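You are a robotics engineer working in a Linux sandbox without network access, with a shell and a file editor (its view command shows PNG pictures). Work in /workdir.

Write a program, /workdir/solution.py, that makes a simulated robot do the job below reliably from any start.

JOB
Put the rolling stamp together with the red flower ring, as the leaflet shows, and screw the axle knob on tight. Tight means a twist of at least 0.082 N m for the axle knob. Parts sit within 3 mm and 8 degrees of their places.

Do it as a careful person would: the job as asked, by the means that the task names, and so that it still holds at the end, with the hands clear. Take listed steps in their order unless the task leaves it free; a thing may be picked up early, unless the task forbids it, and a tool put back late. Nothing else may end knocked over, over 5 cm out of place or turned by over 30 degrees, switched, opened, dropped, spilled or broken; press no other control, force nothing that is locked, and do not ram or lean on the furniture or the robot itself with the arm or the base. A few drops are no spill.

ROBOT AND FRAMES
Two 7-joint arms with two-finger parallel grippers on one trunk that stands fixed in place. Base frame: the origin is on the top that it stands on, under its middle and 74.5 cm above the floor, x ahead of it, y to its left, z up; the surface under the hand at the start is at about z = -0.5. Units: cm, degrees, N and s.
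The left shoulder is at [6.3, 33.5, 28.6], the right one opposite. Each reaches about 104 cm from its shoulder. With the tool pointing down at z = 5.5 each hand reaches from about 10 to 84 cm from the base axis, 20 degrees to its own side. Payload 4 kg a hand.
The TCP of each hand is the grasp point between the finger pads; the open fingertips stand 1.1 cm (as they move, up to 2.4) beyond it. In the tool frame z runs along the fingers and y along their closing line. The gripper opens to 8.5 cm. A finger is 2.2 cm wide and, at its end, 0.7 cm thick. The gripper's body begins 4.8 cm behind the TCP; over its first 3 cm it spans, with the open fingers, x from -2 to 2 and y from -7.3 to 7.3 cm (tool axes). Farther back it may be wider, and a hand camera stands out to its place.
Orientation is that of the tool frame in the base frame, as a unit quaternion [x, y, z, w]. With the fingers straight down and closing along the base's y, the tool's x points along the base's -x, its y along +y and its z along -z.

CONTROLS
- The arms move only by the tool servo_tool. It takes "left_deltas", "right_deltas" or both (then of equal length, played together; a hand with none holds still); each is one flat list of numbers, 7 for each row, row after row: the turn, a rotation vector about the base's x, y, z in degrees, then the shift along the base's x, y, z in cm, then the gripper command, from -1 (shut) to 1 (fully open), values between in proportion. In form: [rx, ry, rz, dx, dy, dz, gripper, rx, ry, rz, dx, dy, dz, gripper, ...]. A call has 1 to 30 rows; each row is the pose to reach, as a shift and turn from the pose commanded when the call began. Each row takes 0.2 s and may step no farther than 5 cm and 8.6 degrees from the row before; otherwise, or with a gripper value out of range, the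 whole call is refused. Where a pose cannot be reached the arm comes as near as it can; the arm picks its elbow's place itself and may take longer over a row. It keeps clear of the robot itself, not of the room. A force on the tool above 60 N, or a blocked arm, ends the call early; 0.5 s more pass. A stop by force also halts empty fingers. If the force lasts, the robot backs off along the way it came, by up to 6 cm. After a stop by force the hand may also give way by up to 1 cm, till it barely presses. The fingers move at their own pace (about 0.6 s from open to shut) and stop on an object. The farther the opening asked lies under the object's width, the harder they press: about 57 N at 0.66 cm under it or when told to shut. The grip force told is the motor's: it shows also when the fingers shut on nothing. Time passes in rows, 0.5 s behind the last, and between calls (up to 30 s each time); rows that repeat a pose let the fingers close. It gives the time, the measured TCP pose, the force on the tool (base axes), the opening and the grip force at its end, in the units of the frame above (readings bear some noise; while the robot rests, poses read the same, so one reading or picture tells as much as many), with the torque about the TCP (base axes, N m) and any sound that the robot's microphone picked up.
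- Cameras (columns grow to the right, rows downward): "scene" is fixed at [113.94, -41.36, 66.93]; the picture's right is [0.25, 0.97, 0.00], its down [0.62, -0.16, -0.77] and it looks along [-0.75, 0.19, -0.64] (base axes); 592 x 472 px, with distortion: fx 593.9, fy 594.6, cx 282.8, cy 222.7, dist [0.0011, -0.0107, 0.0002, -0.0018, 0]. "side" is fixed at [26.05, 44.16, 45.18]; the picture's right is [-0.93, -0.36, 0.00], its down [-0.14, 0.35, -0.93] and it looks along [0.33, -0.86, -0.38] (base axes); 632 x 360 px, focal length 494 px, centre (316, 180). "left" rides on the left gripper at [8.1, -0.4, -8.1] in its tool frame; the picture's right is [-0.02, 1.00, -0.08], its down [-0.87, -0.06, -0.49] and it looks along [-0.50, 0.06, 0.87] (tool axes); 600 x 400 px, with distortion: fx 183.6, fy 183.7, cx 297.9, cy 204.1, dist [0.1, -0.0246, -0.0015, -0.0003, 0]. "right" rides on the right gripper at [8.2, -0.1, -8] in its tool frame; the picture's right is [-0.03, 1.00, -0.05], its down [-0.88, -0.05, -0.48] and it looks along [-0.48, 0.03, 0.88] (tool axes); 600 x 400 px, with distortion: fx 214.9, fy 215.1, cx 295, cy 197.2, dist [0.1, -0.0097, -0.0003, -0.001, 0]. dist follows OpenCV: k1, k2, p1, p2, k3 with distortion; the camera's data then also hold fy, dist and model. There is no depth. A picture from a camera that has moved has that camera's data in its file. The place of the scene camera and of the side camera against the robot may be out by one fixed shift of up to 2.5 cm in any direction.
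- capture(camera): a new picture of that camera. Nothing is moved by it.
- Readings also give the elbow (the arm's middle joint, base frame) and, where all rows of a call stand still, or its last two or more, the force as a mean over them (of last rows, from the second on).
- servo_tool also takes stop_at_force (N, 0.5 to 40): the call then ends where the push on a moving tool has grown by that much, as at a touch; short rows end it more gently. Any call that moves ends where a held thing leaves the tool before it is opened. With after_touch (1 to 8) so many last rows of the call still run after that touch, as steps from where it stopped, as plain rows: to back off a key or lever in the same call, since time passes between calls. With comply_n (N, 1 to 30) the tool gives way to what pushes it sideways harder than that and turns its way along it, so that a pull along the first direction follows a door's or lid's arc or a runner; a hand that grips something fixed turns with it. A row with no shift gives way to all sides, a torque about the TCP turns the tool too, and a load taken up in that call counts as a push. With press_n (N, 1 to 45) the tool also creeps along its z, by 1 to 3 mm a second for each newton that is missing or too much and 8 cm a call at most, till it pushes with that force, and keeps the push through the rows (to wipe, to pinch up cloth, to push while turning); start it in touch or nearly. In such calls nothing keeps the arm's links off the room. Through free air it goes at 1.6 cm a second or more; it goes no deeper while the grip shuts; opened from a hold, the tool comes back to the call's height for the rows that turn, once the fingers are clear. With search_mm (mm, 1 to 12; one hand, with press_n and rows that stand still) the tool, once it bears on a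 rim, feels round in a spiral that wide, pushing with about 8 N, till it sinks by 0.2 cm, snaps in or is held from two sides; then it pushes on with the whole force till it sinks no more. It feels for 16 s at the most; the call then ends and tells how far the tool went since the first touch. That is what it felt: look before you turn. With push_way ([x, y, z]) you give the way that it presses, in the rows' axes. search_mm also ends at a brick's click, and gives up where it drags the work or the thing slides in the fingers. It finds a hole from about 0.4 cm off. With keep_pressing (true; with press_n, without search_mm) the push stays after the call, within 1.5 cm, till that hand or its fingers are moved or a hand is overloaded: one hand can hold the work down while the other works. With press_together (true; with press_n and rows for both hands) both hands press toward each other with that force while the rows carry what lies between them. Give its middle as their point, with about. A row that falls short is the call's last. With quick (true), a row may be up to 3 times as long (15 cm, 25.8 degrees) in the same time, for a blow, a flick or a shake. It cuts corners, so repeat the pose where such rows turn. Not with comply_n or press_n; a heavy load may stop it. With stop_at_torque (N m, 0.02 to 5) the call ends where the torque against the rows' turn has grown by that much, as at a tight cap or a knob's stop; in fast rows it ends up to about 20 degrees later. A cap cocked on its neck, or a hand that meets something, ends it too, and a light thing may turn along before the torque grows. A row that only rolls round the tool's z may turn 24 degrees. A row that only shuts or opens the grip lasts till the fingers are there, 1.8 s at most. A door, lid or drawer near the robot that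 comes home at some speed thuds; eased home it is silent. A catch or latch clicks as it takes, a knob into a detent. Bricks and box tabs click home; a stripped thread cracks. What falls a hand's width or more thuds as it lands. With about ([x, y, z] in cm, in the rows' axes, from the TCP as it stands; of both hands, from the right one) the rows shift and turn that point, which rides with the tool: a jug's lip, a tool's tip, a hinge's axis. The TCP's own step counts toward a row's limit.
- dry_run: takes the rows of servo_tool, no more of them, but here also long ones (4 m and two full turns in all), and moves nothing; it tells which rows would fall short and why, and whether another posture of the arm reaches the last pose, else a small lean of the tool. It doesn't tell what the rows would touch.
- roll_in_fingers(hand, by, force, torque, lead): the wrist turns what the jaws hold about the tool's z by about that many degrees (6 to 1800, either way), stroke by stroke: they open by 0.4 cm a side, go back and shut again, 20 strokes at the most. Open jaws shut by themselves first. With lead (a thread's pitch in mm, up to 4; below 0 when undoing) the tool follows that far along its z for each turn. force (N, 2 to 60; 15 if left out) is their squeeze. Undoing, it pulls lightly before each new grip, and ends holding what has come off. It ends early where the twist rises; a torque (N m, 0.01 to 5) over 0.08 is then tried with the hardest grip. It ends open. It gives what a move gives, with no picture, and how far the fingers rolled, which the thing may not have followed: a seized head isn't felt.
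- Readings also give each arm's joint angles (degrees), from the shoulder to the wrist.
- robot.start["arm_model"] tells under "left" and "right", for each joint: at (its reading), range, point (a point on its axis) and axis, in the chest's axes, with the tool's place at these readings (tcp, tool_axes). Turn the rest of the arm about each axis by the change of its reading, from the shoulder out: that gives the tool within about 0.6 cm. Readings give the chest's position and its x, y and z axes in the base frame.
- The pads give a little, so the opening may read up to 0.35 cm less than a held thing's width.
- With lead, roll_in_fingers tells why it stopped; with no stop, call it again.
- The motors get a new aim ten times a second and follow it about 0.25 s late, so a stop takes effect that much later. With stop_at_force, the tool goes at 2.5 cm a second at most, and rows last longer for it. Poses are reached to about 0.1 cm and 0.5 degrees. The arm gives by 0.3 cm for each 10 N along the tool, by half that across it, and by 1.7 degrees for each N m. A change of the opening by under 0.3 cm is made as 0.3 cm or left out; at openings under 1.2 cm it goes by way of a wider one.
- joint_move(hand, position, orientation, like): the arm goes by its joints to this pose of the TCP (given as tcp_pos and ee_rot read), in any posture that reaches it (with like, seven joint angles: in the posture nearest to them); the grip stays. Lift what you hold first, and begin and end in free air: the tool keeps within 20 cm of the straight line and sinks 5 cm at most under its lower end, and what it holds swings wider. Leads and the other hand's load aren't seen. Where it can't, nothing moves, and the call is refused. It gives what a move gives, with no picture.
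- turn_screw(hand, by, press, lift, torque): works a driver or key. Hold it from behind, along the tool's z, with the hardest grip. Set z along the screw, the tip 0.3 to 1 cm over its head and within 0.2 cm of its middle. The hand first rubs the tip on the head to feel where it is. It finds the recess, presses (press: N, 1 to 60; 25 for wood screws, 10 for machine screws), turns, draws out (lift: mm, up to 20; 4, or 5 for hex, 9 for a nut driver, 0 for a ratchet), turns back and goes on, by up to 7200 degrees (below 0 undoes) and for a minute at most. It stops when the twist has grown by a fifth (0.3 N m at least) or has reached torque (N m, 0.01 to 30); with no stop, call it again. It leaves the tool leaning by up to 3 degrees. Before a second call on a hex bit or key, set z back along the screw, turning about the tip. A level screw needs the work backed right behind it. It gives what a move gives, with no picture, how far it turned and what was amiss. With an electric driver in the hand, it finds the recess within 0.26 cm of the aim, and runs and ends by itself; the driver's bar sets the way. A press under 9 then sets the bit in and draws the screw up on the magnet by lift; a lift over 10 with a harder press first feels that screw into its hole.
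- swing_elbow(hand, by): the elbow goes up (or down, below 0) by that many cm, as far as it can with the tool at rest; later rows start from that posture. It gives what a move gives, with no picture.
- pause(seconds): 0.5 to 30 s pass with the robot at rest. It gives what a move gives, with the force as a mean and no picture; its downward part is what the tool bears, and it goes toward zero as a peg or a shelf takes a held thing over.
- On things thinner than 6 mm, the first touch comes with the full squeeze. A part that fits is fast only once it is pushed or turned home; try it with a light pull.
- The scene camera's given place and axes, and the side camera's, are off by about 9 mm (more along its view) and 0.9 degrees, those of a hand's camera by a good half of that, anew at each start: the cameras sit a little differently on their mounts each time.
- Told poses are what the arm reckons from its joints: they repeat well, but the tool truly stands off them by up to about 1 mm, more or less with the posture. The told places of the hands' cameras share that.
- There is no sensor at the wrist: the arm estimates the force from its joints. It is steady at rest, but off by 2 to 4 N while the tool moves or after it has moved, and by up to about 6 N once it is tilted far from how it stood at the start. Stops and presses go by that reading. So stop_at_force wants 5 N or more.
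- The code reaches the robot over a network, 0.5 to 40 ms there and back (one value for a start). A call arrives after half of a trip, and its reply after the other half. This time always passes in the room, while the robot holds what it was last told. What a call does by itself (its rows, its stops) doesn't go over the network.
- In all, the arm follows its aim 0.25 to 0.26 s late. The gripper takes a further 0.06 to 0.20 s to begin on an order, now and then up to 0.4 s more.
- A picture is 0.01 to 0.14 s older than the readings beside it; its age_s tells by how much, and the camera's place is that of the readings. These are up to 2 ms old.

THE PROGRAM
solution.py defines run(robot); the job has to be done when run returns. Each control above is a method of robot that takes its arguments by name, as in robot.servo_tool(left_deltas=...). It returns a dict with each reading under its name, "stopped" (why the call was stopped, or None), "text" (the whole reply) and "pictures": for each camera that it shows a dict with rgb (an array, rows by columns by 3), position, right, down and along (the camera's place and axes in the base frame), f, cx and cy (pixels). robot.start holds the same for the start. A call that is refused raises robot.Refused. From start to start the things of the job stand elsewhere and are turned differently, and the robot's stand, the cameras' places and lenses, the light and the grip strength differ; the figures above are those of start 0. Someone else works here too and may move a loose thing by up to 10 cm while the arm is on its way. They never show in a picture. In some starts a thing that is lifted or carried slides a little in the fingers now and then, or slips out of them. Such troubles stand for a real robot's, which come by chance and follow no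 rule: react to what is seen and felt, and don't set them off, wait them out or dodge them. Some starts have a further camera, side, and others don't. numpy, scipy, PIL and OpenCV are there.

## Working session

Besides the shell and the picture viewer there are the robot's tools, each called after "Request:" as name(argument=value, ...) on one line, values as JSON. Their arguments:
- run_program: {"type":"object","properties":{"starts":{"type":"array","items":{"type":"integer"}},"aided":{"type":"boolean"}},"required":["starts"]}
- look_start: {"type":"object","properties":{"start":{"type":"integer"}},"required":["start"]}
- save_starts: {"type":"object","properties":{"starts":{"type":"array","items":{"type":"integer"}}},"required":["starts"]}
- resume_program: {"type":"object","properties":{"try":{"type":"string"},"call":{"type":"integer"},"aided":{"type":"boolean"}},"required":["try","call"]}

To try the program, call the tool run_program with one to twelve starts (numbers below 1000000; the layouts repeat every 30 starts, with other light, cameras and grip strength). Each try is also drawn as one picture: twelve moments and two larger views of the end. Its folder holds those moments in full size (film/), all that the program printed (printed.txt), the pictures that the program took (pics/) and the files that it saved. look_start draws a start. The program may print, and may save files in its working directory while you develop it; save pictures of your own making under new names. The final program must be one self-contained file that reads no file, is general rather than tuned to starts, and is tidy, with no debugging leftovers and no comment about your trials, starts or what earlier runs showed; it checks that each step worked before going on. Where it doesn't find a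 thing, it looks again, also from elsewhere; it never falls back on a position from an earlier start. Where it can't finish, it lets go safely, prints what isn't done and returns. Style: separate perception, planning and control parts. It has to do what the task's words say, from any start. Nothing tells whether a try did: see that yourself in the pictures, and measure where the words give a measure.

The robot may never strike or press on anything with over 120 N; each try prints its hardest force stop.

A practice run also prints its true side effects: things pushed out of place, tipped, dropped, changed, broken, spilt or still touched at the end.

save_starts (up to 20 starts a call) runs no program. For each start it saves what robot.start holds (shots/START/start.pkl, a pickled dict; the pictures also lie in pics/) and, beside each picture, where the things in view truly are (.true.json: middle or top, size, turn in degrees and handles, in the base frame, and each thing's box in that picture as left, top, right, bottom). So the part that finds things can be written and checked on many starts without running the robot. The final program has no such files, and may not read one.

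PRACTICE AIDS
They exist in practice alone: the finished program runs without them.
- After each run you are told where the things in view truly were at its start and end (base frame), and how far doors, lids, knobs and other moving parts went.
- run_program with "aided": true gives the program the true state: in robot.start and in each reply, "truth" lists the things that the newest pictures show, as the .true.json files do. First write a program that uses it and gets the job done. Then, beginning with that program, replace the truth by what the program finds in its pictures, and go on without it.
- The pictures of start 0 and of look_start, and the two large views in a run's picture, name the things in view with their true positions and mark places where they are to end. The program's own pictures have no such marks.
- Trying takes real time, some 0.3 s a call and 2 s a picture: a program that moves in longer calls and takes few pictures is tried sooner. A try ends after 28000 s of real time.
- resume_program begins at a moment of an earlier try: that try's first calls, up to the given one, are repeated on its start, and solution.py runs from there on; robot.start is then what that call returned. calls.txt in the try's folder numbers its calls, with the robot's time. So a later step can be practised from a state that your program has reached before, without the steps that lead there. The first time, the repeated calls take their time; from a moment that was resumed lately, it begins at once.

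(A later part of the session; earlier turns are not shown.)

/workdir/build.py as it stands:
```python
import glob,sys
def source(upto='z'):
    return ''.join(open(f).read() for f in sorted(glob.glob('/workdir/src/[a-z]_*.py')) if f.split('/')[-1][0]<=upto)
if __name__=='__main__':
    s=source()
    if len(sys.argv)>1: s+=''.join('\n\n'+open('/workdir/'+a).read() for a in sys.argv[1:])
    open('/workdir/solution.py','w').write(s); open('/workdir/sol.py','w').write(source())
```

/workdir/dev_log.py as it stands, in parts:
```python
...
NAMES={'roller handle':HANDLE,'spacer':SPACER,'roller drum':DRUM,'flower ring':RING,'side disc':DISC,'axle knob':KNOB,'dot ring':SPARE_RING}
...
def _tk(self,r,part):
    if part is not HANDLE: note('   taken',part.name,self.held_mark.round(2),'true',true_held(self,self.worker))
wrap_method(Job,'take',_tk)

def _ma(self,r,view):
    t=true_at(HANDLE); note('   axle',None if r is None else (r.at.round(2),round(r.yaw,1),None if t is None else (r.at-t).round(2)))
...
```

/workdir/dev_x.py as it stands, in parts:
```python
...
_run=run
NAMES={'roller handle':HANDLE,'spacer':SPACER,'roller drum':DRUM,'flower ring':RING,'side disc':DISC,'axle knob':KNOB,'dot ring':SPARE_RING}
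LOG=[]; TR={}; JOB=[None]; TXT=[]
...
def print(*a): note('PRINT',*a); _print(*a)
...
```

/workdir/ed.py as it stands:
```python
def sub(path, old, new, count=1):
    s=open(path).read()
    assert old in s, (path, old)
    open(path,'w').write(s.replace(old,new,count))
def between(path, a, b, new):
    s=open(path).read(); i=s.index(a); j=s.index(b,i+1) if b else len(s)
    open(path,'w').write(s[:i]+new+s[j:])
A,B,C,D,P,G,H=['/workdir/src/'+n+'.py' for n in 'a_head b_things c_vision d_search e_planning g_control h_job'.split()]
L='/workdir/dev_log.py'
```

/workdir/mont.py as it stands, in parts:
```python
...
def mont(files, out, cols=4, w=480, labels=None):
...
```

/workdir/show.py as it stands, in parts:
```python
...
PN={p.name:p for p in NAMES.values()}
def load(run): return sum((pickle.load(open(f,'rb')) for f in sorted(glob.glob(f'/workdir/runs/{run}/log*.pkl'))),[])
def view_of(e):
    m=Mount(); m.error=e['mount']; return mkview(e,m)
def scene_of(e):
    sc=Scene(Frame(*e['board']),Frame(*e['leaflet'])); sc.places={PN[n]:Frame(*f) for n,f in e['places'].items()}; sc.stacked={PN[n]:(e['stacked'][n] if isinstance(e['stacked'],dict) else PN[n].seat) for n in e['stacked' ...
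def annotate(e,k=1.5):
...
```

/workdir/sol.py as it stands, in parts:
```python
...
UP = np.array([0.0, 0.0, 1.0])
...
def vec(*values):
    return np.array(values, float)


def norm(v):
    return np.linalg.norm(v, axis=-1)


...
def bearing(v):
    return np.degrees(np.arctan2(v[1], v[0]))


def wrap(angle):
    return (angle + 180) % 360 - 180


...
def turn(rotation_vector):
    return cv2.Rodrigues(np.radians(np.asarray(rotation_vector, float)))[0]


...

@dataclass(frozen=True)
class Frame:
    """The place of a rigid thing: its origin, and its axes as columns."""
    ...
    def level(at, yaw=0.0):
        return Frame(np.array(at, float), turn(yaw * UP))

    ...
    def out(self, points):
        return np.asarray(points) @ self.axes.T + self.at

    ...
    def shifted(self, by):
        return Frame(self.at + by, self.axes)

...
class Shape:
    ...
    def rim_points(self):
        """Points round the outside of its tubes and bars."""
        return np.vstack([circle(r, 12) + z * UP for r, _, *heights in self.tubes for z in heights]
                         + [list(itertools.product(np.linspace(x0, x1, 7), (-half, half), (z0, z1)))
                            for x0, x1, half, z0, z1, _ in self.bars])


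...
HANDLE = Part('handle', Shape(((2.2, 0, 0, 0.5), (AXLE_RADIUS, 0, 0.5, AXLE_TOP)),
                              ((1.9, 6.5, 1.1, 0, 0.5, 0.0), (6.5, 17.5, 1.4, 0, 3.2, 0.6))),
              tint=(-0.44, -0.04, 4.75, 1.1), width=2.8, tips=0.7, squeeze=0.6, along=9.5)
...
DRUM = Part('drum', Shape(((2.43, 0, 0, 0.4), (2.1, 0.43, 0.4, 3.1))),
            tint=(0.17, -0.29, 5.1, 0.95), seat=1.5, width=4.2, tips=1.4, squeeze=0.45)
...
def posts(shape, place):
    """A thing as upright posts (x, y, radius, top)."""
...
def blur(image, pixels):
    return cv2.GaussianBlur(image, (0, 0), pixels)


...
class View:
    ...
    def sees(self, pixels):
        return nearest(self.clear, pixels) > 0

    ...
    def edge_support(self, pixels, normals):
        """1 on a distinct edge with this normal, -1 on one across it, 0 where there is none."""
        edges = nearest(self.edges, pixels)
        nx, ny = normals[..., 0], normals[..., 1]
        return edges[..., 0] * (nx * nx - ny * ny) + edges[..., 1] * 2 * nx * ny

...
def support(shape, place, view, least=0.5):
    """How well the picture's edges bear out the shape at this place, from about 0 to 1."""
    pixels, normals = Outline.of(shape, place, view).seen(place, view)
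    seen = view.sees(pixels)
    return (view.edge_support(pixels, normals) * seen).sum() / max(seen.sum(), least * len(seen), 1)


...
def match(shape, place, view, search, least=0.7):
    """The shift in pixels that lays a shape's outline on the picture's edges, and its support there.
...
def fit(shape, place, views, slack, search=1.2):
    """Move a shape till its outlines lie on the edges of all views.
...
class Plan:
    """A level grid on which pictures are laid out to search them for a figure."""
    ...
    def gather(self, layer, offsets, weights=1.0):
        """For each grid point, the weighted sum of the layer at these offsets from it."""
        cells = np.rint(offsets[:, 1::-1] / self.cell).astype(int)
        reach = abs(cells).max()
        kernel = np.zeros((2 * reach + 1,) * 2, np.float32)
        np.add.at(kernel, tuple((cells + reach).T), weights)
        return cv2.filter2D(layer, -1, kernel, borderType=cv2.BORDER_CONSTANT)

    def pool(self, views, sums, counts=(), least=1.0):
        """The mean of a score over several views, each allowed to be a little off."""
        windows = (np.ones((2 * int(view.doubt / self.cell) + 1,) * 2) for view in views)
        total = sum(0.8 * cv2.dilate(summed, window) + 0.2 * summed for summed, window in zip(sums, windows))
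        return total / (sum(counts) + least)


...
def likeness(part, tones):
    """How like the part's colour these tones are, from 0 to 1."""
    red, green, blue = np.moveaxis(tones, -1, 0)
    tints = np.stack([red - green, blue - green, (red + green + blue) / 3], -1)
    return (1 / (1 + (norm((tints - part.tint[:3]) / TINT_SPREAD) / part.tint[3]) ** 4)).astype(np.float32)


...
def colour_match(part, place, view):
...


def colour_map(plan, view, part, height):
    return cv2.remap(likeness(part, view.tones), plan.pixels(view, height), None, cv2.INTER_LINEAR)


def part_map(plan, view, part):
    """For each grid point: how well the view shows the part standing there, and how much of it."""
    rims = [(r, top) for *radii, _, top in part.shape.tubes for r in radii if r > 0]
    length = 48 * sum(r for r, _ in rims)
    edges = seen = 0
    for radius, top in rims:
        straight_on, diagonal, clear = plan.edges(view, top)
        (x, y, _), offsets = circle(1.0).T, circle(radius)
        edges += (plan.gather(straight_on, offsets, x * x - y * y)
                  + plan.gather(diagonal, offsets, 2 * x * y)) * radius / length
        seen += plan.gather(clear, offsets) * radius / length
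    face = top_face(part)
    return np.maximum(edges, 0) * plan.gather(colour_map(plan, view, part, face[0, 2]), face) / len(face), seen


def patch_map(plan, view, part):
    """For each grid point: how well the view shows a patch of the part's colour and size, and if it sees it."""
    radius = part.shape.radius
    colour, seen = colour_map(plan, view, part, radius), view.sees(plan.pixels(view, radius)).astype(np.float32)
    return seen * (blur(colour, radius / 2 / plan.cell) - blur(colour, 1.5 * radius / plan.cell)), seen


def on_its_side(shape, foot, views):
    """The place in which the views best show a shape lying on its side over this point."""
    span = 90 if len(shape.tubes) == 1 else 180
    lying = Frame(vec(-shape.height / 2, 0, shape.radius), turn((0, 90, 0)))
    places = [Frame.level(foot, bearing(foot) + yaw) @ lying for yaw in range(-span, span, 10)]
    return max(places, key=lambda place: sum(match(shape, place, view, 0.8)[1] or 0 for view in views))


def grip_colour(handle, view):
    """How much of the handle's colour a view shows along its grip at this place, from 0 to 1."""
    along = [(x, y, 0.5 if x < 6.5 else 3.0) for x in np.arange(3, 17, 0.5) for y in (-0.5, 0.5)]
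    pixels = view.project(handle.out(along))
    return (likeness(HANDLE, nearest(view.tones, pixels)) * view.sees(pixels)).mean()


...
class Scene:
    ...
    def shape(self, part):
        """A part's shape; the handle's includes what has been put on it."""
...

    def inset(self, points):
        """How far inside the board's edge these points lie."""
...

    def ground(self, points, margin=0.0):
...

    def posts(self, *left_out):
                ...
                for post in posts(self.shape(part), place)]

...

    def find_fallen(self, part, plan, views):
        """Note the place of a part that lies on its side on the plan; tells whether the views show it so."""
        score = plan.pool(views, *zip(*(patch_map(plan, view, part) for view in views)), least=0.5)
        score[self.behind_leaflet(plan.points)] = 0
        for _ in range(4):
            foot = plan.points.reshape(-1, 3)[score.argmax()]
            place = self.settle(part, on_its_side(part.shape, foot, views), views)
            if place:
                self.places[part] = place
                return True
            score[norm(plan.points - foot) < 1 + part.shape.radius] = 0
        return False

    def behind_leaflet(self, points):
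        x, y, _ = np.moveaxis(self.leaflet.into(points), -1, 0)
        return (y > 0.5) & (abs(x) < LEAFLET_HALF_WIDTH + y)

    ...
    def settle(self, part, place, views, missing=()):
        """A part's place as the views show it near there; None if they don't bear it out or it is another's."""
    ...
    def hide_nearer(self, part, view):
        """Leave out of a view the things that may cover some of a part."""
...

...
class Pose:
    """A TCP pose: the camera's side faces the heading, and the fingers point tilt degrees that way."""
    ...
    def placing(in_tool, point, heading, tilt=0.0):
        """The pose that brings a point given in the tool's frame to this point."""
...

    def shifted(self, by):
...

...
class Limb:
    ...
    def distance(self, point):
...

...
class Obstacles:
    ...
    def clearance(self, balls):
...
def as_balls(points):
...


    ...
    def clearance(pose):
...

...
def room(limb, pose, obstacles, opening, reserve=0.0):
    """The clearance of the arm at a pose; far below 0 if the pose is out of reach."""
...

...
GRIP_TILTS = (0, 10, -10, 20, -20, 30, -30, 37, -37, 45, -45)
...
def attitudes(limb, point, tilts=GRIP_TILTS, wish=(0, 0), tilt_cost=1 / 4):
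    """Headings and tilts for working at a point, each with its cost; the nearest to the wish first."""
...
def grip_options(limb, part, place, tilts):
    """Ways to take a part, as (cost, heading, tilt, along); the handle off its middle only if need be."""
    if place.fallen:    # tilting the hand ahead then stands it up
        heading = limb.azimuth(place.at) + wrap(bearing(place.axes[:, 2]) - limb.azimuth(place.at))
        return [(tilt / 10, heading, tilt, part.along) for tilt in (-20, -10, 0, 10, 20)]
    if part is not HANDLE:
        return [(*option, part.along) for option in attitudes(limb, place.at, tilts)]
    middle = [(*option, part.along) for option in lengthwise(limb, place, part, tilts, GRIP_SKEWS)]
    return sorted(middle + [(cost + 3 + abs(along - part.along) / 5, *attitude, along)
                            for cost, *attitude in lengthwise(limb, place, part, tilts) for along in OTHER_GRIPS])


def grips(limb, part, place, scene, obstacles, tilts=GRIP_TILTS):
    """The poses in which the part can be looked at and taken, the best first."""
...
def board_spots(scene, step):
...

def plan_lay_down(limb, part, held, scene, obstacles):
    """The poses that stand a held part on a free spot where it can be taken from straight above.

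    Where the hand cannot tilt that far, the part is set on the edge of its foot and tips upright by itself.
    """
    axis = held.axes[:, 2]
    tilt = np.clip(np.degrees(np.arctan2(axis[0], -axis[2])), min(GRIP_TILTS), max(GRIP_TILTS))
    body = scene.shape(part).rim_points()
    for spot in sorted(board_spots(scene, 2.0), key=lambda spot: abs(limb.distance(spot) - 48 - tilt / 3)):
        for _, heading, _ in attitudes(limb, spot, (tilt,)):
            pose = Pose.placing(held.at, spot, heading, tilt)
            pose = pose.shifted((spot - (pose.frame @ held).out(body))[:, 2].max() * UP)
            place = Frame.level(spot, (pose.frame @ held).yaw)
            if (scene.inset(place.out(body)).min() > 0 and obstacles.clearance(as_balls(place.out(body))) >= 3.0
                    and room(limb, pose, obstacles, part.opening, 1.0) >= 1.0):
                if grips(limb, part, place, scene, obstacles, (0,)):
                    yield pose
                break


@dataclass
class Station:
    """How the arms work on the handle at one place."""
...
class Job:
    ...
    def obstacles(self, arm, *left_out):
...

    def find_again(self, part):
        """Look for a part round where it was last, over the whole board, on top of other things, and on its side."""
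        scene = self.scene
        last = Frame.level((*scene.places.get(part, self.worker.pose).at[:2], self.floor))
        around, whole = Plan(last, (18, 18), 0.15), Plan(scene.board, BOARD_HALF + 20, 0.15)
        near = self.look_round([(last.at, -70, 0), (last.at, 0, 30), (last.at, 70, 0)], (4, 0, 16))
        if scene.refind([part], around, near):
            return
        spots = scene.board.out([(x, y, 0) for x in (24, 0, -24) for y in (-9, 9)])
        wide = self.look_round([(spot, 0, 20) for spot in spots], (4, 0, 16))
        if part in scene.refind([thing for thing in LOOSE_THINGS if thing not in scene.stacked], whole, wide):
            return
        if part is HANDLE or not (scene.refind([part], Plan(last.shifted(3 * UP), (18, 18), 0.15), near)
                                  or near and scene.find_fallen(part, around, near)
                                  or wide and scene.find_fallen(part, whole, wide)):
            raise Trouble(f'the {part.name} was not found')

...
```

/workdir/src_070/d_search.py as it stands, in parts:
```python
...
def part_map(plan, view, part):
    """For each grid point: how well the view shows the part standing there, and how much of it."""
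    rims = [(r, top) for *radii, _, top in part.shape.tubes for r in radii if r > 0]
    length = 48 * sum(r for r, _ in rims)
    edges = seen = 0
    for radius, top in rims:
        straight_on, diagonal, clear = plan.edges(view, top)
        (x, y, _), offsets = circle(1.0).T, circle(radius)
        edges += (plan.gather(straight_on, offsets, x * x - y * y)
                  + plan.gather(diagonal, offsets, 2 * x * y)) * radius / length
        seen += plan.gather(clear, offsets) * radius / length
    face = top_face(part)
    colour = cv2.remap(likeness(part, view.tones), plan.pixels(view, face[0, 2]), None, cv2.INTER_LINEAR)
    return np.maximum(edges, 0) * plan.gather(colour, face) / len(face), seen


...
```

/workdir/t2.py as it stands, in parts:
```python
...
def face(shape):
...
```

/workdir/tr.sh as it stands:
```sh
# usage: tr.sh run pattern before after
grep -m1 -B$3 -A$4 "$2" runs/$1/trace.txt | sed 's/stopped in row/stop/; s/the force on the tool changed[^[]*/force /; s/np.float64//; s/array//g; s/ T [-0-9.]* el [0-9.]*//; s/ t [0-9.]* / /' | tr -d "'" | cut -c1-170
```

```bash
cd /workdir && export OMP_NUM_THREADS=1 && cat > t65.py <<'E'
from show import *
L=load('072_start0')
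E=[e for e in L if 'find_again' in e['stack'] and e['truth'].get('roller drum',{}).get('tilt',0)>50][:3]
print([(e['n']) for e in E], E[0]['truth'].get('roller drum'))
sc=scene_of(E[0]); vs=[view_of(e) for e in E]; part=DRUM
plan=Plan(Frame.level((*sc.places[DRUM].at[:2],sc.board.at[2])),(18,18),0.15)
score = plan.pool(vs, *zip(*(patch_map(plan, view, part) for view in vs)), least=0.5)
score[sc.behind_leaflet(plan.points)] = 0
for _ in range(8):
    foot = plan.points.reshape(-1, 3)[score.argmax()]; print(foot.round(1),score.max())
    score[norm(plan.points - foot) < 1 + part.shape.radius] = 0
g=on_its_side(DRUM.shape,vec(67.1,-47,sc.board.at[2]),vs); p,b=fit(DRUM.shape,g,vs,(1,1,.3,10,10,10)); print(p.out(1.55*UP),p.tilt,b,bearing(p.axes[:,2]),[colour_match(DRUM,p,v) for v in vs])
for e in E: e['places']['drum']=(p.at,p.axes)
mont([annotate(e) for e in E],'v/a.png',3,660,['']*3)
E
python t65.py
```

```text
[365, 367, 369] {'name': 'roller drum', 'centre': [67.1, -47.0, 2.5], 'size': [4.9, 4.9, 3.1], 'yaw': -118.0, 'tilt': 97, 'foot_top_z': [-1.1, 6.0]}
[ 82.4 -31.1   0.2] 0.49433428
[ 52.1 -56.7   0.2] 0.4279553
[ 57.6 -33.3   0.2] 0.3980404
[ 79.5 -45.3   0.2] 0.23997052
[ 55.4 -54.6   0.2] 0.23769781
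[ 76.2 -57.2   0.2] 0.21847607
[ 79.2 -32.6   0.2] 0.20106645
[ 78.6 -48.8   0.2] 0.179052
[ 67.00330909 -46.96694462   2.17943028] 87.55286126256802 0.36927427824630427 154.2355072875745 [np.float32(0.8670802), np.float32(0.8617637), np.float32(0.98456806)]
```

View /workdir/v/a.png

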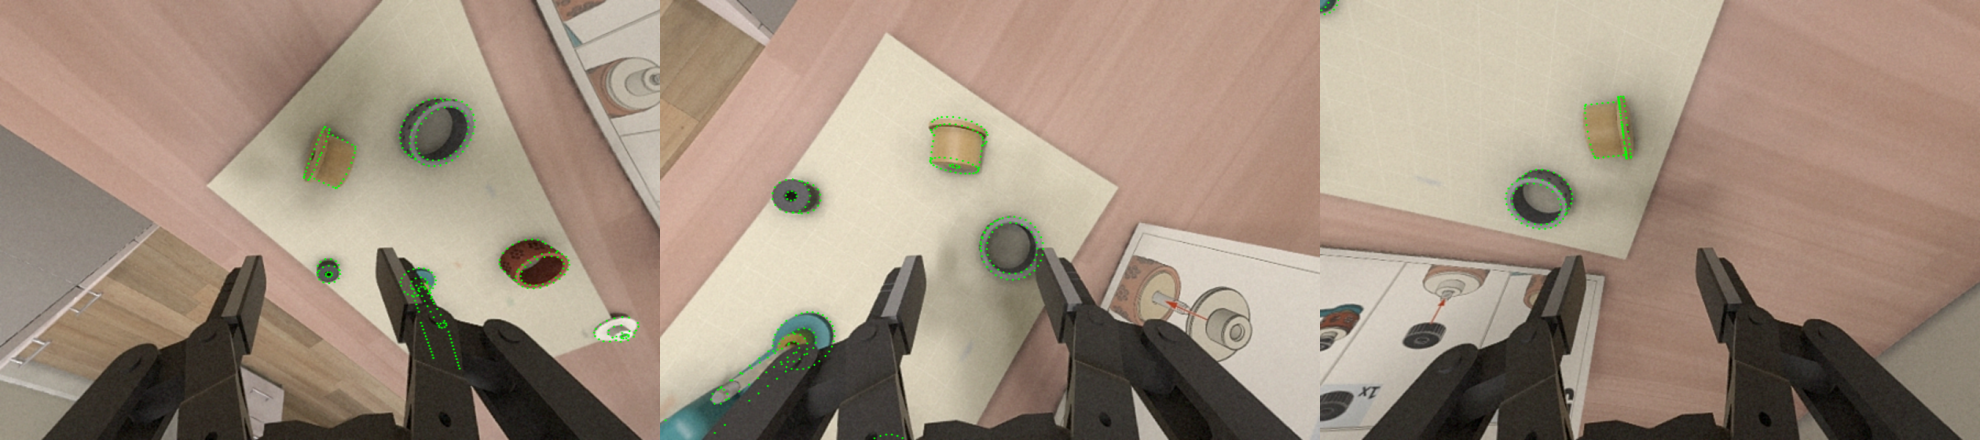

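```bash
cd /workdir && export OMP_NUM_THREADS=1 && python - <<'E'
from ed import *
sub(D,'''def colour_map(plan, view, part, height):
    return cv2.remap(likeness(part, view.tones), plan.pixels(view, height), None, cv2.INTER_LINEAR)


''','')
sub(D,'''    return np.maximum(edges, 0) * plan.gather(colour_map(plan, view, part, face[0, 2]), face) / len(face), seen
''','''    colour = cv2.remap(likeness(part, view.tones), plan.pixels(view, face[0, 2]), None, cv2.INTER_LINEAR)
    return np.maximum(edges, 0) * plan.gather(colour, face) / len(face), seen
''')
between(D,'def patch_map(','def grip_colour(','''def patch_map(plan, view, part):
    """For each grid point: how distinct a patch of the part's size and colour the view shows, and if it sees it."""
    pixels, size = plan.pixels(view, part.shape.radius), part.shape.radius / plan.cell
    tones, seen = cv2.remap(view.tones, pixels, None, cv2.INTER_LINEAR), view.sees(pixels).astype(np.float32)
    inner, outer = (blur(tones * seen[..., None], share * size) / (blur(seen, share * size)[..., None] + 1e-6)
                    for share in (0.5, 1.5))
    return seen * norm(inner - outer) * likeness(part, inner), seen


def on_its_side(shape, foot, views):
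    """The place in which the views best show a shape lying on its side over this point."""
    taper = np.degrees(np.arctan2(shape.radius - shape.tubes[-1][0], shape.height))
    lying, span = Frame(vec(-shape.height / 2, 0, shape.radius), turn((0, 90 + taper, 0))), 180 if taper else 90
    places = [Frame.level(foot, bearing(foot) + yaw) @ lying for yaw in range(-span, span, 10)]
    return max(places, key=lambda place: sum(match(shape, place, view, 0.8)[1] or 0 for view in views))


''')
between(D,'    def find_fallen(','    def behind_leaflet(','''    def find_fallen(self, part, plan, views):
        """Note the place of a part that lies on its side on the plan; tells whether the views show it so."""
        score = plan.pool(views, *zip(*(patch_map(plan, view, part) for view in views)), least=0.5)
        score[self.behind_leaflet(plan.points)] = 0
        taken = self.posts(part)
        for _ in range(6):
            for x, y, radius, _ in taken:
                score[norm(plan.points[..., :2] - (x, y)) < radius] = 0
            guess = on_its_side(part.shape, plan.points.reshape(-1, 3)[score.argmax()], views)
            if place := self.settle(part, guess, views):
                self.places[part] = place
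                return True
            taken = posts(part.shape, guess)
        return False

''')
sub(D,'''        if part is not HANDLE:
            self.hide_nearer(part, views[-1])
        place = self.settle(part, self.places[part], views)
''','''        guesses = [last := self.places[part]]
        if part is not HANDLE:
            self.hide_nearer(part, views[-1])
            foot = vec(*last.out(part.shape.height / 2 * UP)[:2], self.ground(last.at))
            guesses.append(Frame.level(foot) if last.fallen else on_its_side(part.shape, foot, views))
        place = max(filter(None, (self.settle(part, guess, views) for guess in guesses)), default=None,
                    key=lambda place: sum(support(part.shape, place, view) for view in views))
''')
E
python build.py dev_log.py dev_side.py; sed -i 's/^for e in E: e.*$//; s/^mont.*$/print([support(DRUM.shape,p,v) for v in vs]); print(sc.find_fallen(DRUM,plan,vs))/' t65.py; python t65.py; python t63.py
```

```text
[365, 367, 369] {'name': 'roller drum', 'centre': [67.1, -47.0, 2.5], 'size': [4.9, 4.9, 3.1], 'yaw': -118.0, 'tilt': 97, 'foot_top_z': [-1.1, 6.0]}
[ 51.6 -57.6   0.2] 0.9600442
[ 82.5 -31.2   0.2] 0.48400164
[ 57.5 -33.2   0.2] 0.41384932
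[ 67.4 -47.1   0.2] 0.32750183
[ 79.1 -31.8   0.2] 0.31925687
[ 67.5 -33.3   0.2] 0.27017576
[ 56.9 -57.    0.2] 0.25556186
[ 56.3 -52.8   0.2] 0.24132171
[ 67.06276024 -46.98217818   2.36060069] 96.83527580855808 0.6294977534340072 156.35573290661696 [np.float32(0.84077334), np.float32(0.8898407), np.float32(0.98433995)]
[np.float64(0.6657986576016204), np.float64(0.6497667540683638), np.float64(0.6294977534340072)]
True
[77, 79, 81, 84, 86, 88, 90, 92, 94] {'name': 'spacer', 'centre': [50.0, -2.3, 1.2], 'size': [2.2, 2.1, 1.0], 'yaw': 139.0, 'tilt': 90, 'foot_top_z': [-0.1, 2.6]}
near True 0.22119855880737305 (array([49.85117299, -2.2472969 ,  1.01566119]), np.float64(86.75550589882556), np.float64(48.135516213101816))
wide False 1.3302645683288574 None
```

```bash
cd /workdir && export OMP_NUM_THREADS=1 && python - <<'E'
from ed import *
sub(D,'''patch_map(plan, view, part) for view in views)), least=0.5)''','''patch_map(plan, view, part) for view in views)), least=2.0)''')
E
python build.py dev_log.py dev_side.py; python t65.py | tail -1
```

```text
True
```

Request:
run_program(starts=[0,3,73,4], aided=true)

```text
start 0: the program ran to its end; ended at 612 s after 296 calls; force stops 0; side effects: none; picture: runs/073_start0/film.png
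truly, at the start (base frame, cm): roller handle middle [52.4, -22.5, 3.5], turned 109.0 degrees; spacer middle [66.9, -46.3, 0.7], turned 84.0 degrees; roller drum middle [34.6, -14.4, 1.7], turned -53.0 degrees; flower ring middle [42.9, -33.2, 1.5], turned -170.0 degrees; side disc middle [25.9, -19.9, 0.8], turned 165.0 degrees; axle knob middle [67.2, -32.6, 0.8], turned -97.0 degrees; rolling stamp leaflet middle [33.9, -54.2, 12.7], turned 137.0 degrees; dot ring middle [57.4, -48.9, 1.5], turned 130.0 degrees; project board middle [51.9, -31.4, -0.2], turned 130.0 degrees
truly, at the end (base frame, cm): roller handle middle [52.5, -22.4, 3.5], turned 109.0 degrees; spacer middle [55.0, -29.6, 1.2], turned 159.0 degrees; roller drum middle [67.2, -47.0, 2.5], turned -120.0 degrees; flower ring middle [42.9, -33.2, 1.5], turned -170.0 degrees; side disc middle [25.9, -19.9, 0.8], turned 165.0 degrees; axle knob middle [67.2, -32.6, 0.8], turned -97.0 degrees; rolling stamp leaflet middle [33.9, -54.2, 12.7], turned 137.0 degrees; dot ring middle [57.4, -48.9, 1.5], turned 130.0 degrees; project board middle [51.9, -31.4, -0.2], turned 130.0 degrees
TIPPED spacer [([68.0, -48.4, 1.2], 90)]
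ON spacer [180]
TIPPED drum [([67.2, -47.0, 2.5], 97)]
the drum is out of reach; trying again
the drum is out of reach; trying again
the drum is out of reach; trying again
the drum is out of reach; trying again
the drum is out of reach; trying again
the drum is out of reach; trying again
the drum is out of reach; trying again
the drum is out of reach. Not done: putting on the drum, putting on the flower ring, putting on the side disc, putting on the axle knob, screwing the axle knob tight.
calls 296 pics 117 clock 611.8 real 738

start 3: the program ran to its end; ended at 648 s after 293 calls; force stops 0; side effects: none; picture: runs/073_start3/film.png
truly, at the start (base frame, cm): roller handle middle [40.8, 49.2, 3.2], turned -108.0 degrees; spacer middle [52.5, 39.4, 0.4], turned 163.0 degrees; roller drum middle [53.2, 59.1, 1.4], turned 58.0 degrees; flower ring middle [16.4, 38.3, 1.2], turned -14.0 degrees; side disc middle [28.0, 31.7, 0.5], turned 61.0 degrees; axle knob middle [19.2, 45.8, 0.5], turned 59.0 degrees; project board middle [42.4, 47.7, -0.5], turned -151.0 degrees; dot ring middle [60.7, 49.7, 1.2], turned -151.0 degrees; rolling stamp leaflet middle [63.0, 23.2, 12.4], turned -147.0 degrees
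truly, at the end (base frame, cm): roller handle middle [40.8, 49.2, 3.2], turned -108.0 degrees; spacer middle [43.3, 56.5, 0.9], turned -47.0 degrees; roller drum middle [63.9, 54.0, 2.2], turned -62.0 degrees; flower ring middle [16.4, 38.3, 1.2], turned -14.0 degrees; side disc middle [28.0, 31.7, 0.5], turned 61.0 degrees; axle knob middle [19.2, 45.8, 0.5], turned 59.0 degrees; project board middle [42.4, 47.7, -0.5], turned -151.0 degrees; dot ring middle [60.7, 49.7, 1.2], turned -151.0 degrees
TIPPED spacer [([67.4, 52.3, 0.9], 90)]
ON spacer [0]
TIPPED drum [([63.9, 54.0, 2.2], 97)]
the drum is out of reach; trying again
the drum is out of reach; trying again
the drum is out of reach; trying again
the drum is out of reach; trying again
the drum is out of reach; trying again
the drum is out of reach; trying again
the drum is out of reach; trying again
the drum was not found. Not done: putting on the drum, putting on the flower ring, putting on the side disc, putting on the axle knob, screwing the axle knob tight.
calls 293 pics 112 clock 647.5 real 762

start 73: the program ran to its end; ended at 723 s after 316 calls; force stops 0; side effects: none; picture: runs/073_start73/film.png
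truly, at the start (base frame, cm): roller handle middle [25.4, 51.2, 3.9], turned -147.0 degrees; spacer middle [60.8, 63.4, 1.0], turned -123.0 degrees; roller drum middle [32.5, 41.1, 2.1], turned -97.0 degrees; flower ring middle [43.1, 34.8, 1.9], turned -48.0 degrees; side disc middle [22.3, 40.2, 1.1], turned 91.0 degrees; axle knob middle [32.3, 29.9, 1.2], turned -4.0 degrees; project board middle [40.3, 46.0, 0.2], turned -153.0 degrees; dot ring middle [58.6, 47.6, 1.9], turned -153.0 degrees; rolling stamp leaflet middle [55.5, 15.4, 13.1], turned -150.0 degrees
truly, at the end (base frame, cm): roller handle middle [45.5, 51.2, 3.9], turned -117.0 degrees; spacer middle [49.0, 58.1, 1.5], turned 51.0 degrees; roller drum middle [62.8, 50.8, 2.8], turned -54.0 degrees; flower ring middle [43.1, 34.8, 1.9], turned -48.0 degrees; side disc middle [22.3, 40.2, 1.1], turned 91.0 degrees; axle knob middle [32.3, 29.9, 1.2], turned -4.0 degrees; project board middle [40.3, 46.0, 0.2], turned -153.0 degrees; dot ring middle [58.6, 47.6, 1.9], turned -153.0 degrees; rolling stamp leaflet middle [55.5, 15.4, 13.1], turned -150.0 degrees
TIPPED spacer [([65.5, 50.2, 1.6], 90)]
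ON spacer [0]
TIPPED drum [([62.8, 50.8, 2.8], 97)]
solution.py:446: RuntimeWarning: Mean of empty slice.
  return shift, view.edge_support(pixels + shift, normals)[view.sees(pixels + shift)].mean()
  ret = ret.dtype.type(ret / rcount)
the drum is out of reach; trying again
the drum is out of reach; trying again
the drum is out of reach; trying again
the drum is out of reach; trying again
the drum is out of reach; trying again
the drum was not found; trying again
the drum was not found; trying again
the drum was not found. Not done: putting on the drum, putting on the flower ring, putting on the side disc, putting on the axle knob, screwing the axle knob tight.
calls 316 pics 118 clock 723.2 real 832

start 4: the program ran to its end; ended at 622 s after 295 calls; force stops 0; side effects: none; picture: runs/073_start4/film.png
truly, at the start (base frame, cm): roller handle middle [48.3, 15.3, 3.5], turned -176.0 degrees; spacer middle [53.3, 23.3, 0.6], turned 145.0 degrees; roller drum middle [21.9, 28.4, 1.7], turned 31.0 degrees; flower ring middle [68.6, 26.9, 1.4], turned -12.0 degrees; side disc middle [25.9, 12.1, 0.7], turned 44.0 degrees; axle knob middle [23.1, 16.9, 0.8], turned -38.0 degrees; rolling stamp leaflet middle [51.7, -4.0, 12.7], turned -174.0 degrees; project board middle [44.6, 24.8, -0.2], turned -169.0 degrees; dot ring middle [62.6, 21.3, 1.4], turned -169.0 degrees
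truly, at the end (base frame, cm): roller handle middle [48.4, 15.3, 3.5], turned -176.0 degrees; spacer middle [56.0, 15.9, 1.1], turned 0.0 degrees; roller drum middle [65.0, 34.3, 2.4], turned 101.0 degrees; flower ring middle [68.6, 26.9, 1.4], turned -12.0 degrees; side disc middle [25.9, 12.0, 0.7], turned 44.0 degrees; axle knob middle [23.1, 16.9, 0.8], turned -38.0 degrees; rolling stamp leaflet middle [51.7, -4.0, 12.7], turned -174.0 degrees; project board middle [44.6, 24.8, -0.2], turned -169.0 degrees
TIPPED spacer [([66.7, 33.0, 1.2], 90)]
ON spacer [180]
TIPPED drum [([65.0, 34.3, 2.4], 97)]
the drum was not found; trying again
the drum was not found; trying again
the drum is out of reach; trying again
the drum is out of reach; trying again
the drum was not found; trying again
the drum is out of reach; trying again
the drum was not found; trying again
the drum was not found. Not done: putting on the drum, putting on the flower ring, putting on the side disc, putting on the axle knob, screwing the axle knob tight.
calls 295 pics 116 clock 621.8 real 761
```

```bash
cd /workdir && export OMP_NUM_THREADS=1 && python - <<'E'
from ed import *
sub(C,'''    return shift, view.edge_support(pixels + shift, normals)[view.sees(pixels + shift)].mean()
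''','''    seen = view.sees(pixels + shift)
    return shift, view.edge_support(pixels + shift, normals)[seen].sum() / max(seen.sum(), 1)
''')
E
python build.py dev_log.py dev_side.py; cat > t65.py <<'E'
from show import *
TN={p:n for n,p in NAMES.items()}
part=PN[sys.argv[1]]
for run in sys.argv[2:]:
  L=load(run)
  E=[e for e in L if 'find_again' in e['stack'] and e['truth'].get(TN[part],{}).get('tilt',0)>50][:3]
  if not E: continue
  c=vec(*E[0]['truth'][TN[part]]['centre'])
  sc=scene_of(E[2]); vs=[view_of(e) for e in E]
  plan=Plan(Frame.level((*c[:2],sc.board.at[2])),(18,18),0.15)
  score = plan.pool(vs, *zip(*(patch_map(plan, view, part) for view in vs)), least=2.0)
  score[sc.behind_leaflet(plan.points)] = 0; taken=sc.posts(part); out=[]
  for _ in range(12):
    for x, y, radius, _ in taken: score[norm(plan.points[..., :2] - (x, y)) < radius] = 0
    foot = plan.points.reshape(-1, 3)[score.argmax()]; g=on_its_side(part.shape,foot,vs); p=sc.settle(part,g,vs)
    out.append('%.1f:%.2f%s'%(norm((foot-c)[:2]),score.max(),'*' if p else '')); taken=posts(part.shape,g)
  g=on_its_side(part.shape,vec(*c[:2],sc.board.at[2]),vs); p,b=fit(part.shape,g,vs,(1,1,.3,10,10,10))
  print(run,E[0]['n'],*out); print('    ',(p.out(part.shape.height/2*UP)-c).round(2),round(p.tilt),[round(float(support(part.shape,p,v)),2) for v in vs], sc.places[part].at.round(1) if part in sc.places else None,c)
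E
python t65.py drum 073_start0 073_start3 073_start73 073_start4
```

```text
073_start0 124 18.8:0.26 0.2:0.23* 13.1:0.17 12.5:0.15 19.2:0.15 2.8:0.13 3.0:0.13 3.0:0.13 13.2:0.13 12.3:0.13 3.3:0.13 15.1:0.12
     [-0.07  0.1  -0.11] 97 [0.69, 0.65, 0.66] [ 68.4 -48.7   0.2] [ 67.2 -47.    2.5]
073_start3 111 2.8:0.19 7.9:0.18 0.4:0.18* 25.5:0.17 5.6:0.17 5.0:0.16 7.7:0.15 17.5:0.14 10.4:0.14 17.4:0.13 10.7:0.13 2.8:0.13
     [-0.01  0.02 -0.01] 97 [0.6, 0.49, 0.69] [65.6 55.1 -0.1] [63.9 54.   2.2]
073_start73 118 17.3:0.14 22.0:0.13 17.5:0.13 20.3:0.13 14.3:0.12 18.9:0.11 10.3:0.11 0.6:0.11* 22.8:0.10 17.9:0.10 17.5:0.10 19.4:0.10
     [0.07 0.06 0.01] 97 [0.67, 0.48, 0.65] [62.9 50.7  0.5] [62.8 50.8  2.8]
073_start4 121 16.9:0.24 13.3:0.21 12.8:0.18 17.9:0.18 15.9:0.17 19.3:0.16 14.0:0.16 17.9:0.15 2.0:0.15 15.5:0.15 16.2:0.14 10.2:0.13
     [ 0.03 -0.03 -0.02] 97 [0.73, 0.6, 0.71] [65.3 33.7  0.4] [65.  34.3  2.4]
```

```bash
cd /workdir && export OMP_NUM_THREADS=1 && python - <<'E'
from ed import *
sub(D,'''        for _ in range(6):
            for x, y, radius, _ in taken:''','''        for _ in range(30):
            for x, y, radius, _ in taken:''')
sub(P,'''    if place.fallen:    # tilting the hand ahead then stands it up
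        heading = limb.azimuth(place.at) + wrap(bearing(place.axes[:, 2]) - limb.azimuth(place.at))
        return [(tilt / 10, heading, tilt, part.along) for tilt in (-20, -10, 0, 10, 20)]
''','''    if place.fallen:    # best heading for its top, as tilting the hand ahead then stands it up
        azimuth = limb.azimuth(place.at)
        return [(tilt / 10 + back / 30, azimuth + wrap(bearing(place.axes[:, 2]) + back - azimuth), tilt, 0.0)
                for back in (0, 180) for tilt in (-20, -10, 0, 10, 20)]
''')
between(P,'def plan_lay_down(','@dataclass\nclass Station','''def plan_lay_down(limb, part, held, scene, obstacles):
    """The poses that stand a held part on a free spot where it can be taken from straight above.

    One that lay on its side is set on the edge of its foot to tip upright, or is laid down turned round.
    """
    axis = held.axes[:, 2]
    upright = np.degrees(np.arctan2(axis[0], -axis[2]))
    swing, tilt = (120, upright + 90) if upright < -60 else (0, min(upright, max(GRIP_TILTS)))
    body = scene.shape(part).rim_points()
    for spot in sorted(board_spots(scene, 2.0), key=lambda spot: abs(limb.distance(spot) - 48 - tilt / 3)):
        for _, heading, _ in attitudes(limb, spot, (tilt,), (swing, tilt)):
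            pose = Pose.placing(held.at, spot, heading, tilt)
            pose = pose.shifted((spot - (pose.frame @ held).out(body))[:, 2].max() * UP)
            place = Frame.level(spot, (pose.frame @ held).yaw)
            if (scene.inset(place.out(body)).min() > 0 and obstacles.clearance(as_balls(place.out(body))) >= 3.0
                    and room(limb, pose, obstacles, part.opening, 1.0) >= 1.0):
                if grips(limb, part, place, scene, obstacles, (0,)):
                    yield pose
                break


''')
E
python build.py dev_log.py dev_side.py
```

```text
(no output)
```

Request:
run_program(starts=[0,3,73,4], aided=true)

```text
start 0: the program ran to its end; ended at 971 s after 569 calls; force stops 0; side effects: none; picture: runs/074_start0/film.png
truly, at the start (base frame, cm): roller handle middle [52.4, -22.5, 3.5], turned 109.0 degrees; spacer middle [66.9, -46.3, 0.7], turned 84.0 degrees; roller drum middle [34.6, -14.4, 1.7], turned -53.0 degrees; flower ring middle [42.9, -33.2, 1.5], turned -170.0 degrees; side disc middle [25.9, -19.9, 0.8], turned 165.0 degrees; axle knob middle [67.2, -32.6, 0.8], turned -97.0 degrees; rolling stamp leaflet middle [33.9, -54.2, 12.7], turned 137.0 degrees; dot ring middle [57.4, -48.9, 1.5], turned 130.0 degrees; project board middle [51.9, -31.4, -0.2], turned 130.0 degrees
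truly, at the end (base frame, cm): roller handle middle [52.3, -22.5, 3.5], turned 109.0 degrees; spacer middle [54.8, -29.8, 1.2], turned 175.0 degrees; roller drum middle [54.8, -29.8, 3.2], turned 116.0 degrees; flower ring middle [54.8, -29.8, 3.4], turned -13.0 degrees; side disc middle [54.8, -29.8, 5.4], turned 156.0 degrees; axle knob middle [54.8, -29.8, 6.7], turned -46.0 degrees; rolling stamp leaflet middle [33.9, -54.2, 12.7], turned 137.0 degrees; dot ring middle [57.4, -48.9, 1.5], turned 130.0 degrees; project board middle [51.9, -31.4, -0.2], turned 130.0 degrees
TIPPED spacer [([67.9, -48.7, 1.2], 90)]
ON spacer [180]
TIPPED drum [([66.5, -48.1, 2.5], 97)]
the right hand did not arrive (stopped in row 8 (right hand): the held thing left the tool; the commanded pose is now the measured one); trying again
the drum is not on the axle; trying again
ON drum [0]
TIPPED flower ring [([67.6, -47.6, 2.8], 90)]
ON flower ring [180]
ON side disc [0]
TIPPED axle knob [([68.2, -47.7, 1.5], 90)]
the axle knob has slid in the fingers; trying again
the axle knob has slid in the fingers; trying again
the axle knob has slid in the fingers; trying again
ON axle knob [180]
The stamp is put together and its axle knob is tight.
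calls 569 pics 135 clock 970.9 real 1414

start 3: the program ran to its end; ended at 902 s after 496 calls; force stops 0; side effects: none; picture: runs/074_start3/film.png
truly, at the start (base frame, cm): roller handle middle [40.8, 49.2, 3.2], turned -108.0 degrees; spacer middle [52.5, 39.4, 0.4], turned 163.0 degrees; roller drum middle [53.2, 59.1, 1.4], turned 58.0 degrees; flower ring middle [16.4, 38.3, 1.2], turned -14.0 degrees; side disc middle [28.0, 31.7, 0.5], turned 61.0 degrees; axle knob middle [19.2, 45.8, 0.5], turned 59.0 degrees; project board middle [42.4, 47.7, -0.5], turned -151.0 degrees; dot ring middle [60.7, 49.7, 1.2], turned -151.0 degrees; rolling stamp leaflet middle [63.0, 23.2, 12.4], turned -147.0 degrees
truly, at the end (base frame, cm): roller handle middle [40.9, 49.2, 3.2], turned -110.0 degrees; spacer middle [43.5, 56.4, 0.9], turned -31.0 degrees; roller drum middle [43.5, 56.4, 2.9], turned -85.0 degrees; flower ring middle [43.6, 56.5, 3.1], turned -131.0 degrees; side disc middle [43.5, 56.4, 5.1], turned 81.0 degrees; axle knob middle [43.5, 56.4, 6.4], turned -180.0 degrees; project board middle [42.4, 47.7, -0.5], turned -151.0 degrees; dot ring middle [60.7, 49.7, 1.2], turned -151.0 degrees
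TIPPED spacer [([67.3, 52.3, 0.9], 90)]
ON spacer [0]
TIPPED drum [([64.1, 54.0, 2.2], 97)]
ON drum [0]
TIPPED flower ring [([63.4, 56.5, 2.5], 90)]
ON flower ring [180]
ON side disc [0]
TIPPED axle knob [([66.8, 51.4, 1.2], 90)]
ON axle knob [180]
The stamp is put together and its axle knob is tight.
calls 496 pics 113 clock 901.8 real 1357

start 73: the program ran to its end; ended at 386 s after 216 calls; force stops 0; side effects: none; picture: runs/074_start73/film.png
truly, at the start (base frame, cm): roller handle middle [25.4, 51.2, 3.9], turned -147.0 degrees; spacer middle [60.8, 63.4, 1.0], turned -123.0 degrees; roller drum middle [32.5, 41.1, 2.1], turned -97.0 degrees; flower ring middle [43.1, 34.8, 1.9], turned -48.0 degrees; side disc middle [22.3, 40.2, 1.1], turned 91.0 degrees; axle knob middle [32.3, 29.9, 1.2], turned -4.0 degrees; project board middle [40.3, 46.0, 0.2], turned -153.0 degrees; dot ring middle [58.6, 47.6, 1.9], turned -153.0 degrees; rolling stamp leaflet middle [55.5, 15.4, 13.1], turned -150.0 degrees
truly, at the end (base frame, cm): roller handle middle [45.6, 51.3, 3.9], turned -117.0 degrees; spacer middle [49.1, 58.1, 1.5], turned 51.0 degrees; roller drum middle [62.0, 51.8, 2.8], turned -55.0 degrees; flower ring middle [43.1, 34.8, 1.9], turned -48.0 degrees; side disc middle [22.3, 40.2, 1.1], turned 91.0 degrees; axle knob middle [32.3, 29.9, 1.2], turned -4.0 degrees; project board middle [40.3, 46.0, 0.2], turned -153.0 degrees; dot ring middle [58.6, 47.6, 1.9], turned -153.0 degrees; rolling stamp leaflet middle [55.5, 15.4, 13.1], turned -150.0 degrees
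TIPPED spacer [([65.5, 50.2, 1.6], 90)]
ON spacer [0]
TIPPED drum [([62.1, 51.9, 2.8], 97)]
the fingers did not get hold of the drum; trying again
the fingers did not get hold of the drum; trying again
the fingers did not get hold of the drum; trying again
the fingers did not get hold of the drum; trying again
the fingers did not get hold of the drum; trying again
the fingers did not get hold of the drum; trying again
the fingers did not get hold of the drum; trying again
the fingers did not get hold of the drum. Not done: putting on the drum, putting on the flower ring, putting on the side disc, putting on the axle knob, screwing the axle knob tight.
calls 216 pics 56 clock 385.6 real 421

start 4: the program ran to its end; ended at 920 s after 537 calls; force stops 0; side effects: none; picture: runs/074_start4/film.png
truly, at the start (base frame, cm): roller handle middle [48.3, 15.3, 3.5], turned -176.0 degrees; spacer middle [53.3, 23.3, 0.6], turned 145.0 degrees; roller drum middle [21.9, 28.4, 1.7], turned 31.0 degrees; flower ring middle [68.6, 26.9, 1.4], turned -12.0 degrees; side disc middle [25.9, 12.1, 0.7], turned 44.0 degrees; axle knob middle [23.1, 16.9, 0.8], turned -38.0 degrees; rolling stamp leaflet middle [51.7, -4.0, 12.7], turned -174.0 degrees; project board middle [44.6, 24.8, -0.2], turned -169.0 degrees; dot ring middle [62.6, 21.3, 1.4], turned -169.0 degrees
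truly, at the end (base frame, cm): roller handle middle [48.2, 15.3, 3.5], turned -178.0 degrees; spacer middle [55.9, 15.6, 1.1], turned 35.0 degrees; roller drum middle [55.9, 15.6, 3.2], turned 168.0 degrees; flower ring middle [55.9, 15.5, 3.3], turned -147.0 degrees; side disc middle [55.9, 15.6, 5.3], turned 91.0 degrees; axle knob middle [55.9, 15.6, 6.7], turned 90.0 degrees; rolling stamp leaflet middle [51.7, -4.0, 12.7], turned -174.0 degrees; project board middle [44.6, 24.7, -0.2], turned -169.0 degrees
TIPPED spacer [([66.7, 32.9, 1.2], 90)]
ON spacer [180]
TIPPED drum [([65.0, 35.0, 2.4], 97)]
the fingers did not get hold of the drum; trying again
the fingers did not get hold of the drum; trying again
the fingers did not get hold of the drum; trying again
the fingers did not get hold of the drum; trying again
ON drum [0]
TIPPED flower ring [([67.2, 27.3, 2.8], 90)]
ON flower ring [180]
ON side disc [0]
TIPPED axle knob [([70.0, 22.2, 1.5], 90)]
the axle knob has slid in the fingers; trying again
ON axle knob [180]
The stamp is put together and its axle knob is tight.
calls 537 pics 125 clock 920.3 real 1375
```

```bash
cd /workdir && for r in 074_start73 074_start4; do echo == $r; bash tr.sh $r 'did not get hold' 14 0 | grep -vE "pic \["; done; echo == 0; bash tr.sh 074_start0 'has slid' 16 0 | grep -vE "pic \["
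```

```text
== 074_start73
133 l [travel, lift_elbow] [49.68, 60.25, 14.1] F [0.5, 1.9, -0.4] w 5.83 0.2  
134 l [look_from, travel] [56.88, 46.66, 14.1] F [0.6, 1.3, -0.2] w 5.83 0.0  
136 l [look_from, travel] [57.01, 48.51, 13.95] F [0.8, 1.3, -1.3] w 5.83 0.1  
138 l [look_from, travel] [62.49, 52.17, 7.71] F [2.0, -0.2, -1.6] w 5.83 0.1  
   measure drum (([63.39, 52.77,  3.03]), 97, ([1.29, 0.87, 3.23]))
140 l [take_upright, take] [62.49, 52.12, 5.91] F [1.0, 2.0, -0.1] w 5.83 0.1  
141 l [take_upright, take] [62.47, 52.13, 4.43] F [1.4, 0.8, 0.1] w 5.83 0.0  
142 l [close_on, set_jaws] [62.49, 52.13, 4.47] F [0.9, 0.5, 0.1] w 4.75 78.4  
143 l [release, set_jaws] [62.49, 52.14, 4.46] F [0.4, 0.3, -0.7] w 5.83 0.0  
144 l [release, rise] [62.53, 52.13, 5.99] F [1.0, 0.4, -1.2] w 5.83 0.0  
145 l [release, rise] [62.52, 52.1, 12.51] F [1.6, 2.1, -0.8] w 5.83 0.1  
PRINT the fingers did not get hold of the drum; trying again
== 074_start4
126 l [look_from, travel] [60.8, 22.46, 13.77] F [-1.0, -1.8, -0.4] w 5.88 0.0  
128 l [look_from, travel] [58.84, 34.73, 13.46] F [-0.7, -0.4, -0.5] w 5.88 0.1  
130 l [look_from, travel] [65.44, 35.0, 7.2] F [-1.9, -1.2, -0.7] w 5.88 0.1  
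   measure drum (([66.53, 35.05,  2.58]), 97, ([1.53, 0.05, 3.78]))
132 l [take_upright, take] [65.42, 35.0, 5.47] F [-1.3, -1.1, 0.2] w 5.88 0.0  
133 l [take_upright, take] [65.39, 35.0, 3.99] F [-0.1, 1.0, -0.5] w 5.88 0.1  
134 l [close_on, set_jaws] [65.4, 35.01, 4.03] F [0.0, 1.2, 0.2] w 4.8 67.7  
135 l [release, set_jaws] [65.4, 35.0, 4.02] F [-0.1, 1.0, -0.6] w 5.88 0.1  
136 l [release, rise] [65.4, 35.02, 5.55] F [-1.6, 0.4, -1.4] w 5.88 0.2  
137 l [release, rise] [65.4, 35.02, 12.07] F [-1.1, 0.7, -0.2] w 5.88 0.1  
PRINT the fingers did not get hold of the drum; trying again
== 0
   taken axle knob [-0.17 -0.08] true (([0.09, 0.  , 0.02]), 180)
397 r [look_from, travel] [47.81, -33.72, 15.76] F [0.1, 2.5, 0.5] w 2.8 27.8  
   hold axle knob [-0.062  0.     2.714] px [0.07 1.16] None true (([ 0.07, -0.02, -0.  ]), 180)
   axle (([ 54.94, -29.65,   0.17]), (109.9), ([ 0.05, -0.02, -0.03]))
399 r [look_from, travel] [55.01, -29.66, 10.72] F [0.6, 0.8, 0.2] w 2.8 27.4  
   hold axle knob [-0.062  0.     2.714] px [ 1.34 -4.05] None true (([ 0.04,  0.04, -0.04]), 180)
401 r [let_go, rise] [54.99, -29.68, 12.24] F [1.1, 1.2, -1.4] w 2.8 27.5  
402 r [let_go, rise] [55.0, -29.69, 13.74] F [1.8, 0.0, 0.5] w 2.8 27.2  
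403 r [put_down, travel] [53.88, -37.62, 5.84] F [-1.0, 1.2, 0.3] w 2.76 27.1  
404 r [lay_down, put_down] [53.8, -37.64, 2.86] F [0.1, 1.0, 1.0] w 2.76 26.8  
405 r [release, set_jaws] [53.8, -37.65, 2.86] F [0.2, 1.0, 1.1] w 3.88 0.1  
406 r [release, rise] [53.85, -37.67, 4.38] F [0.5, 0.9, 0.7] w 3.88 0.0  
407 r [release, rise] [53.84, -37.62, 12.17] F [-0.5, 0.6, 0.6] w 3.88 0.1  
PRINT the axle knob has slid in the fingers; trying again
```

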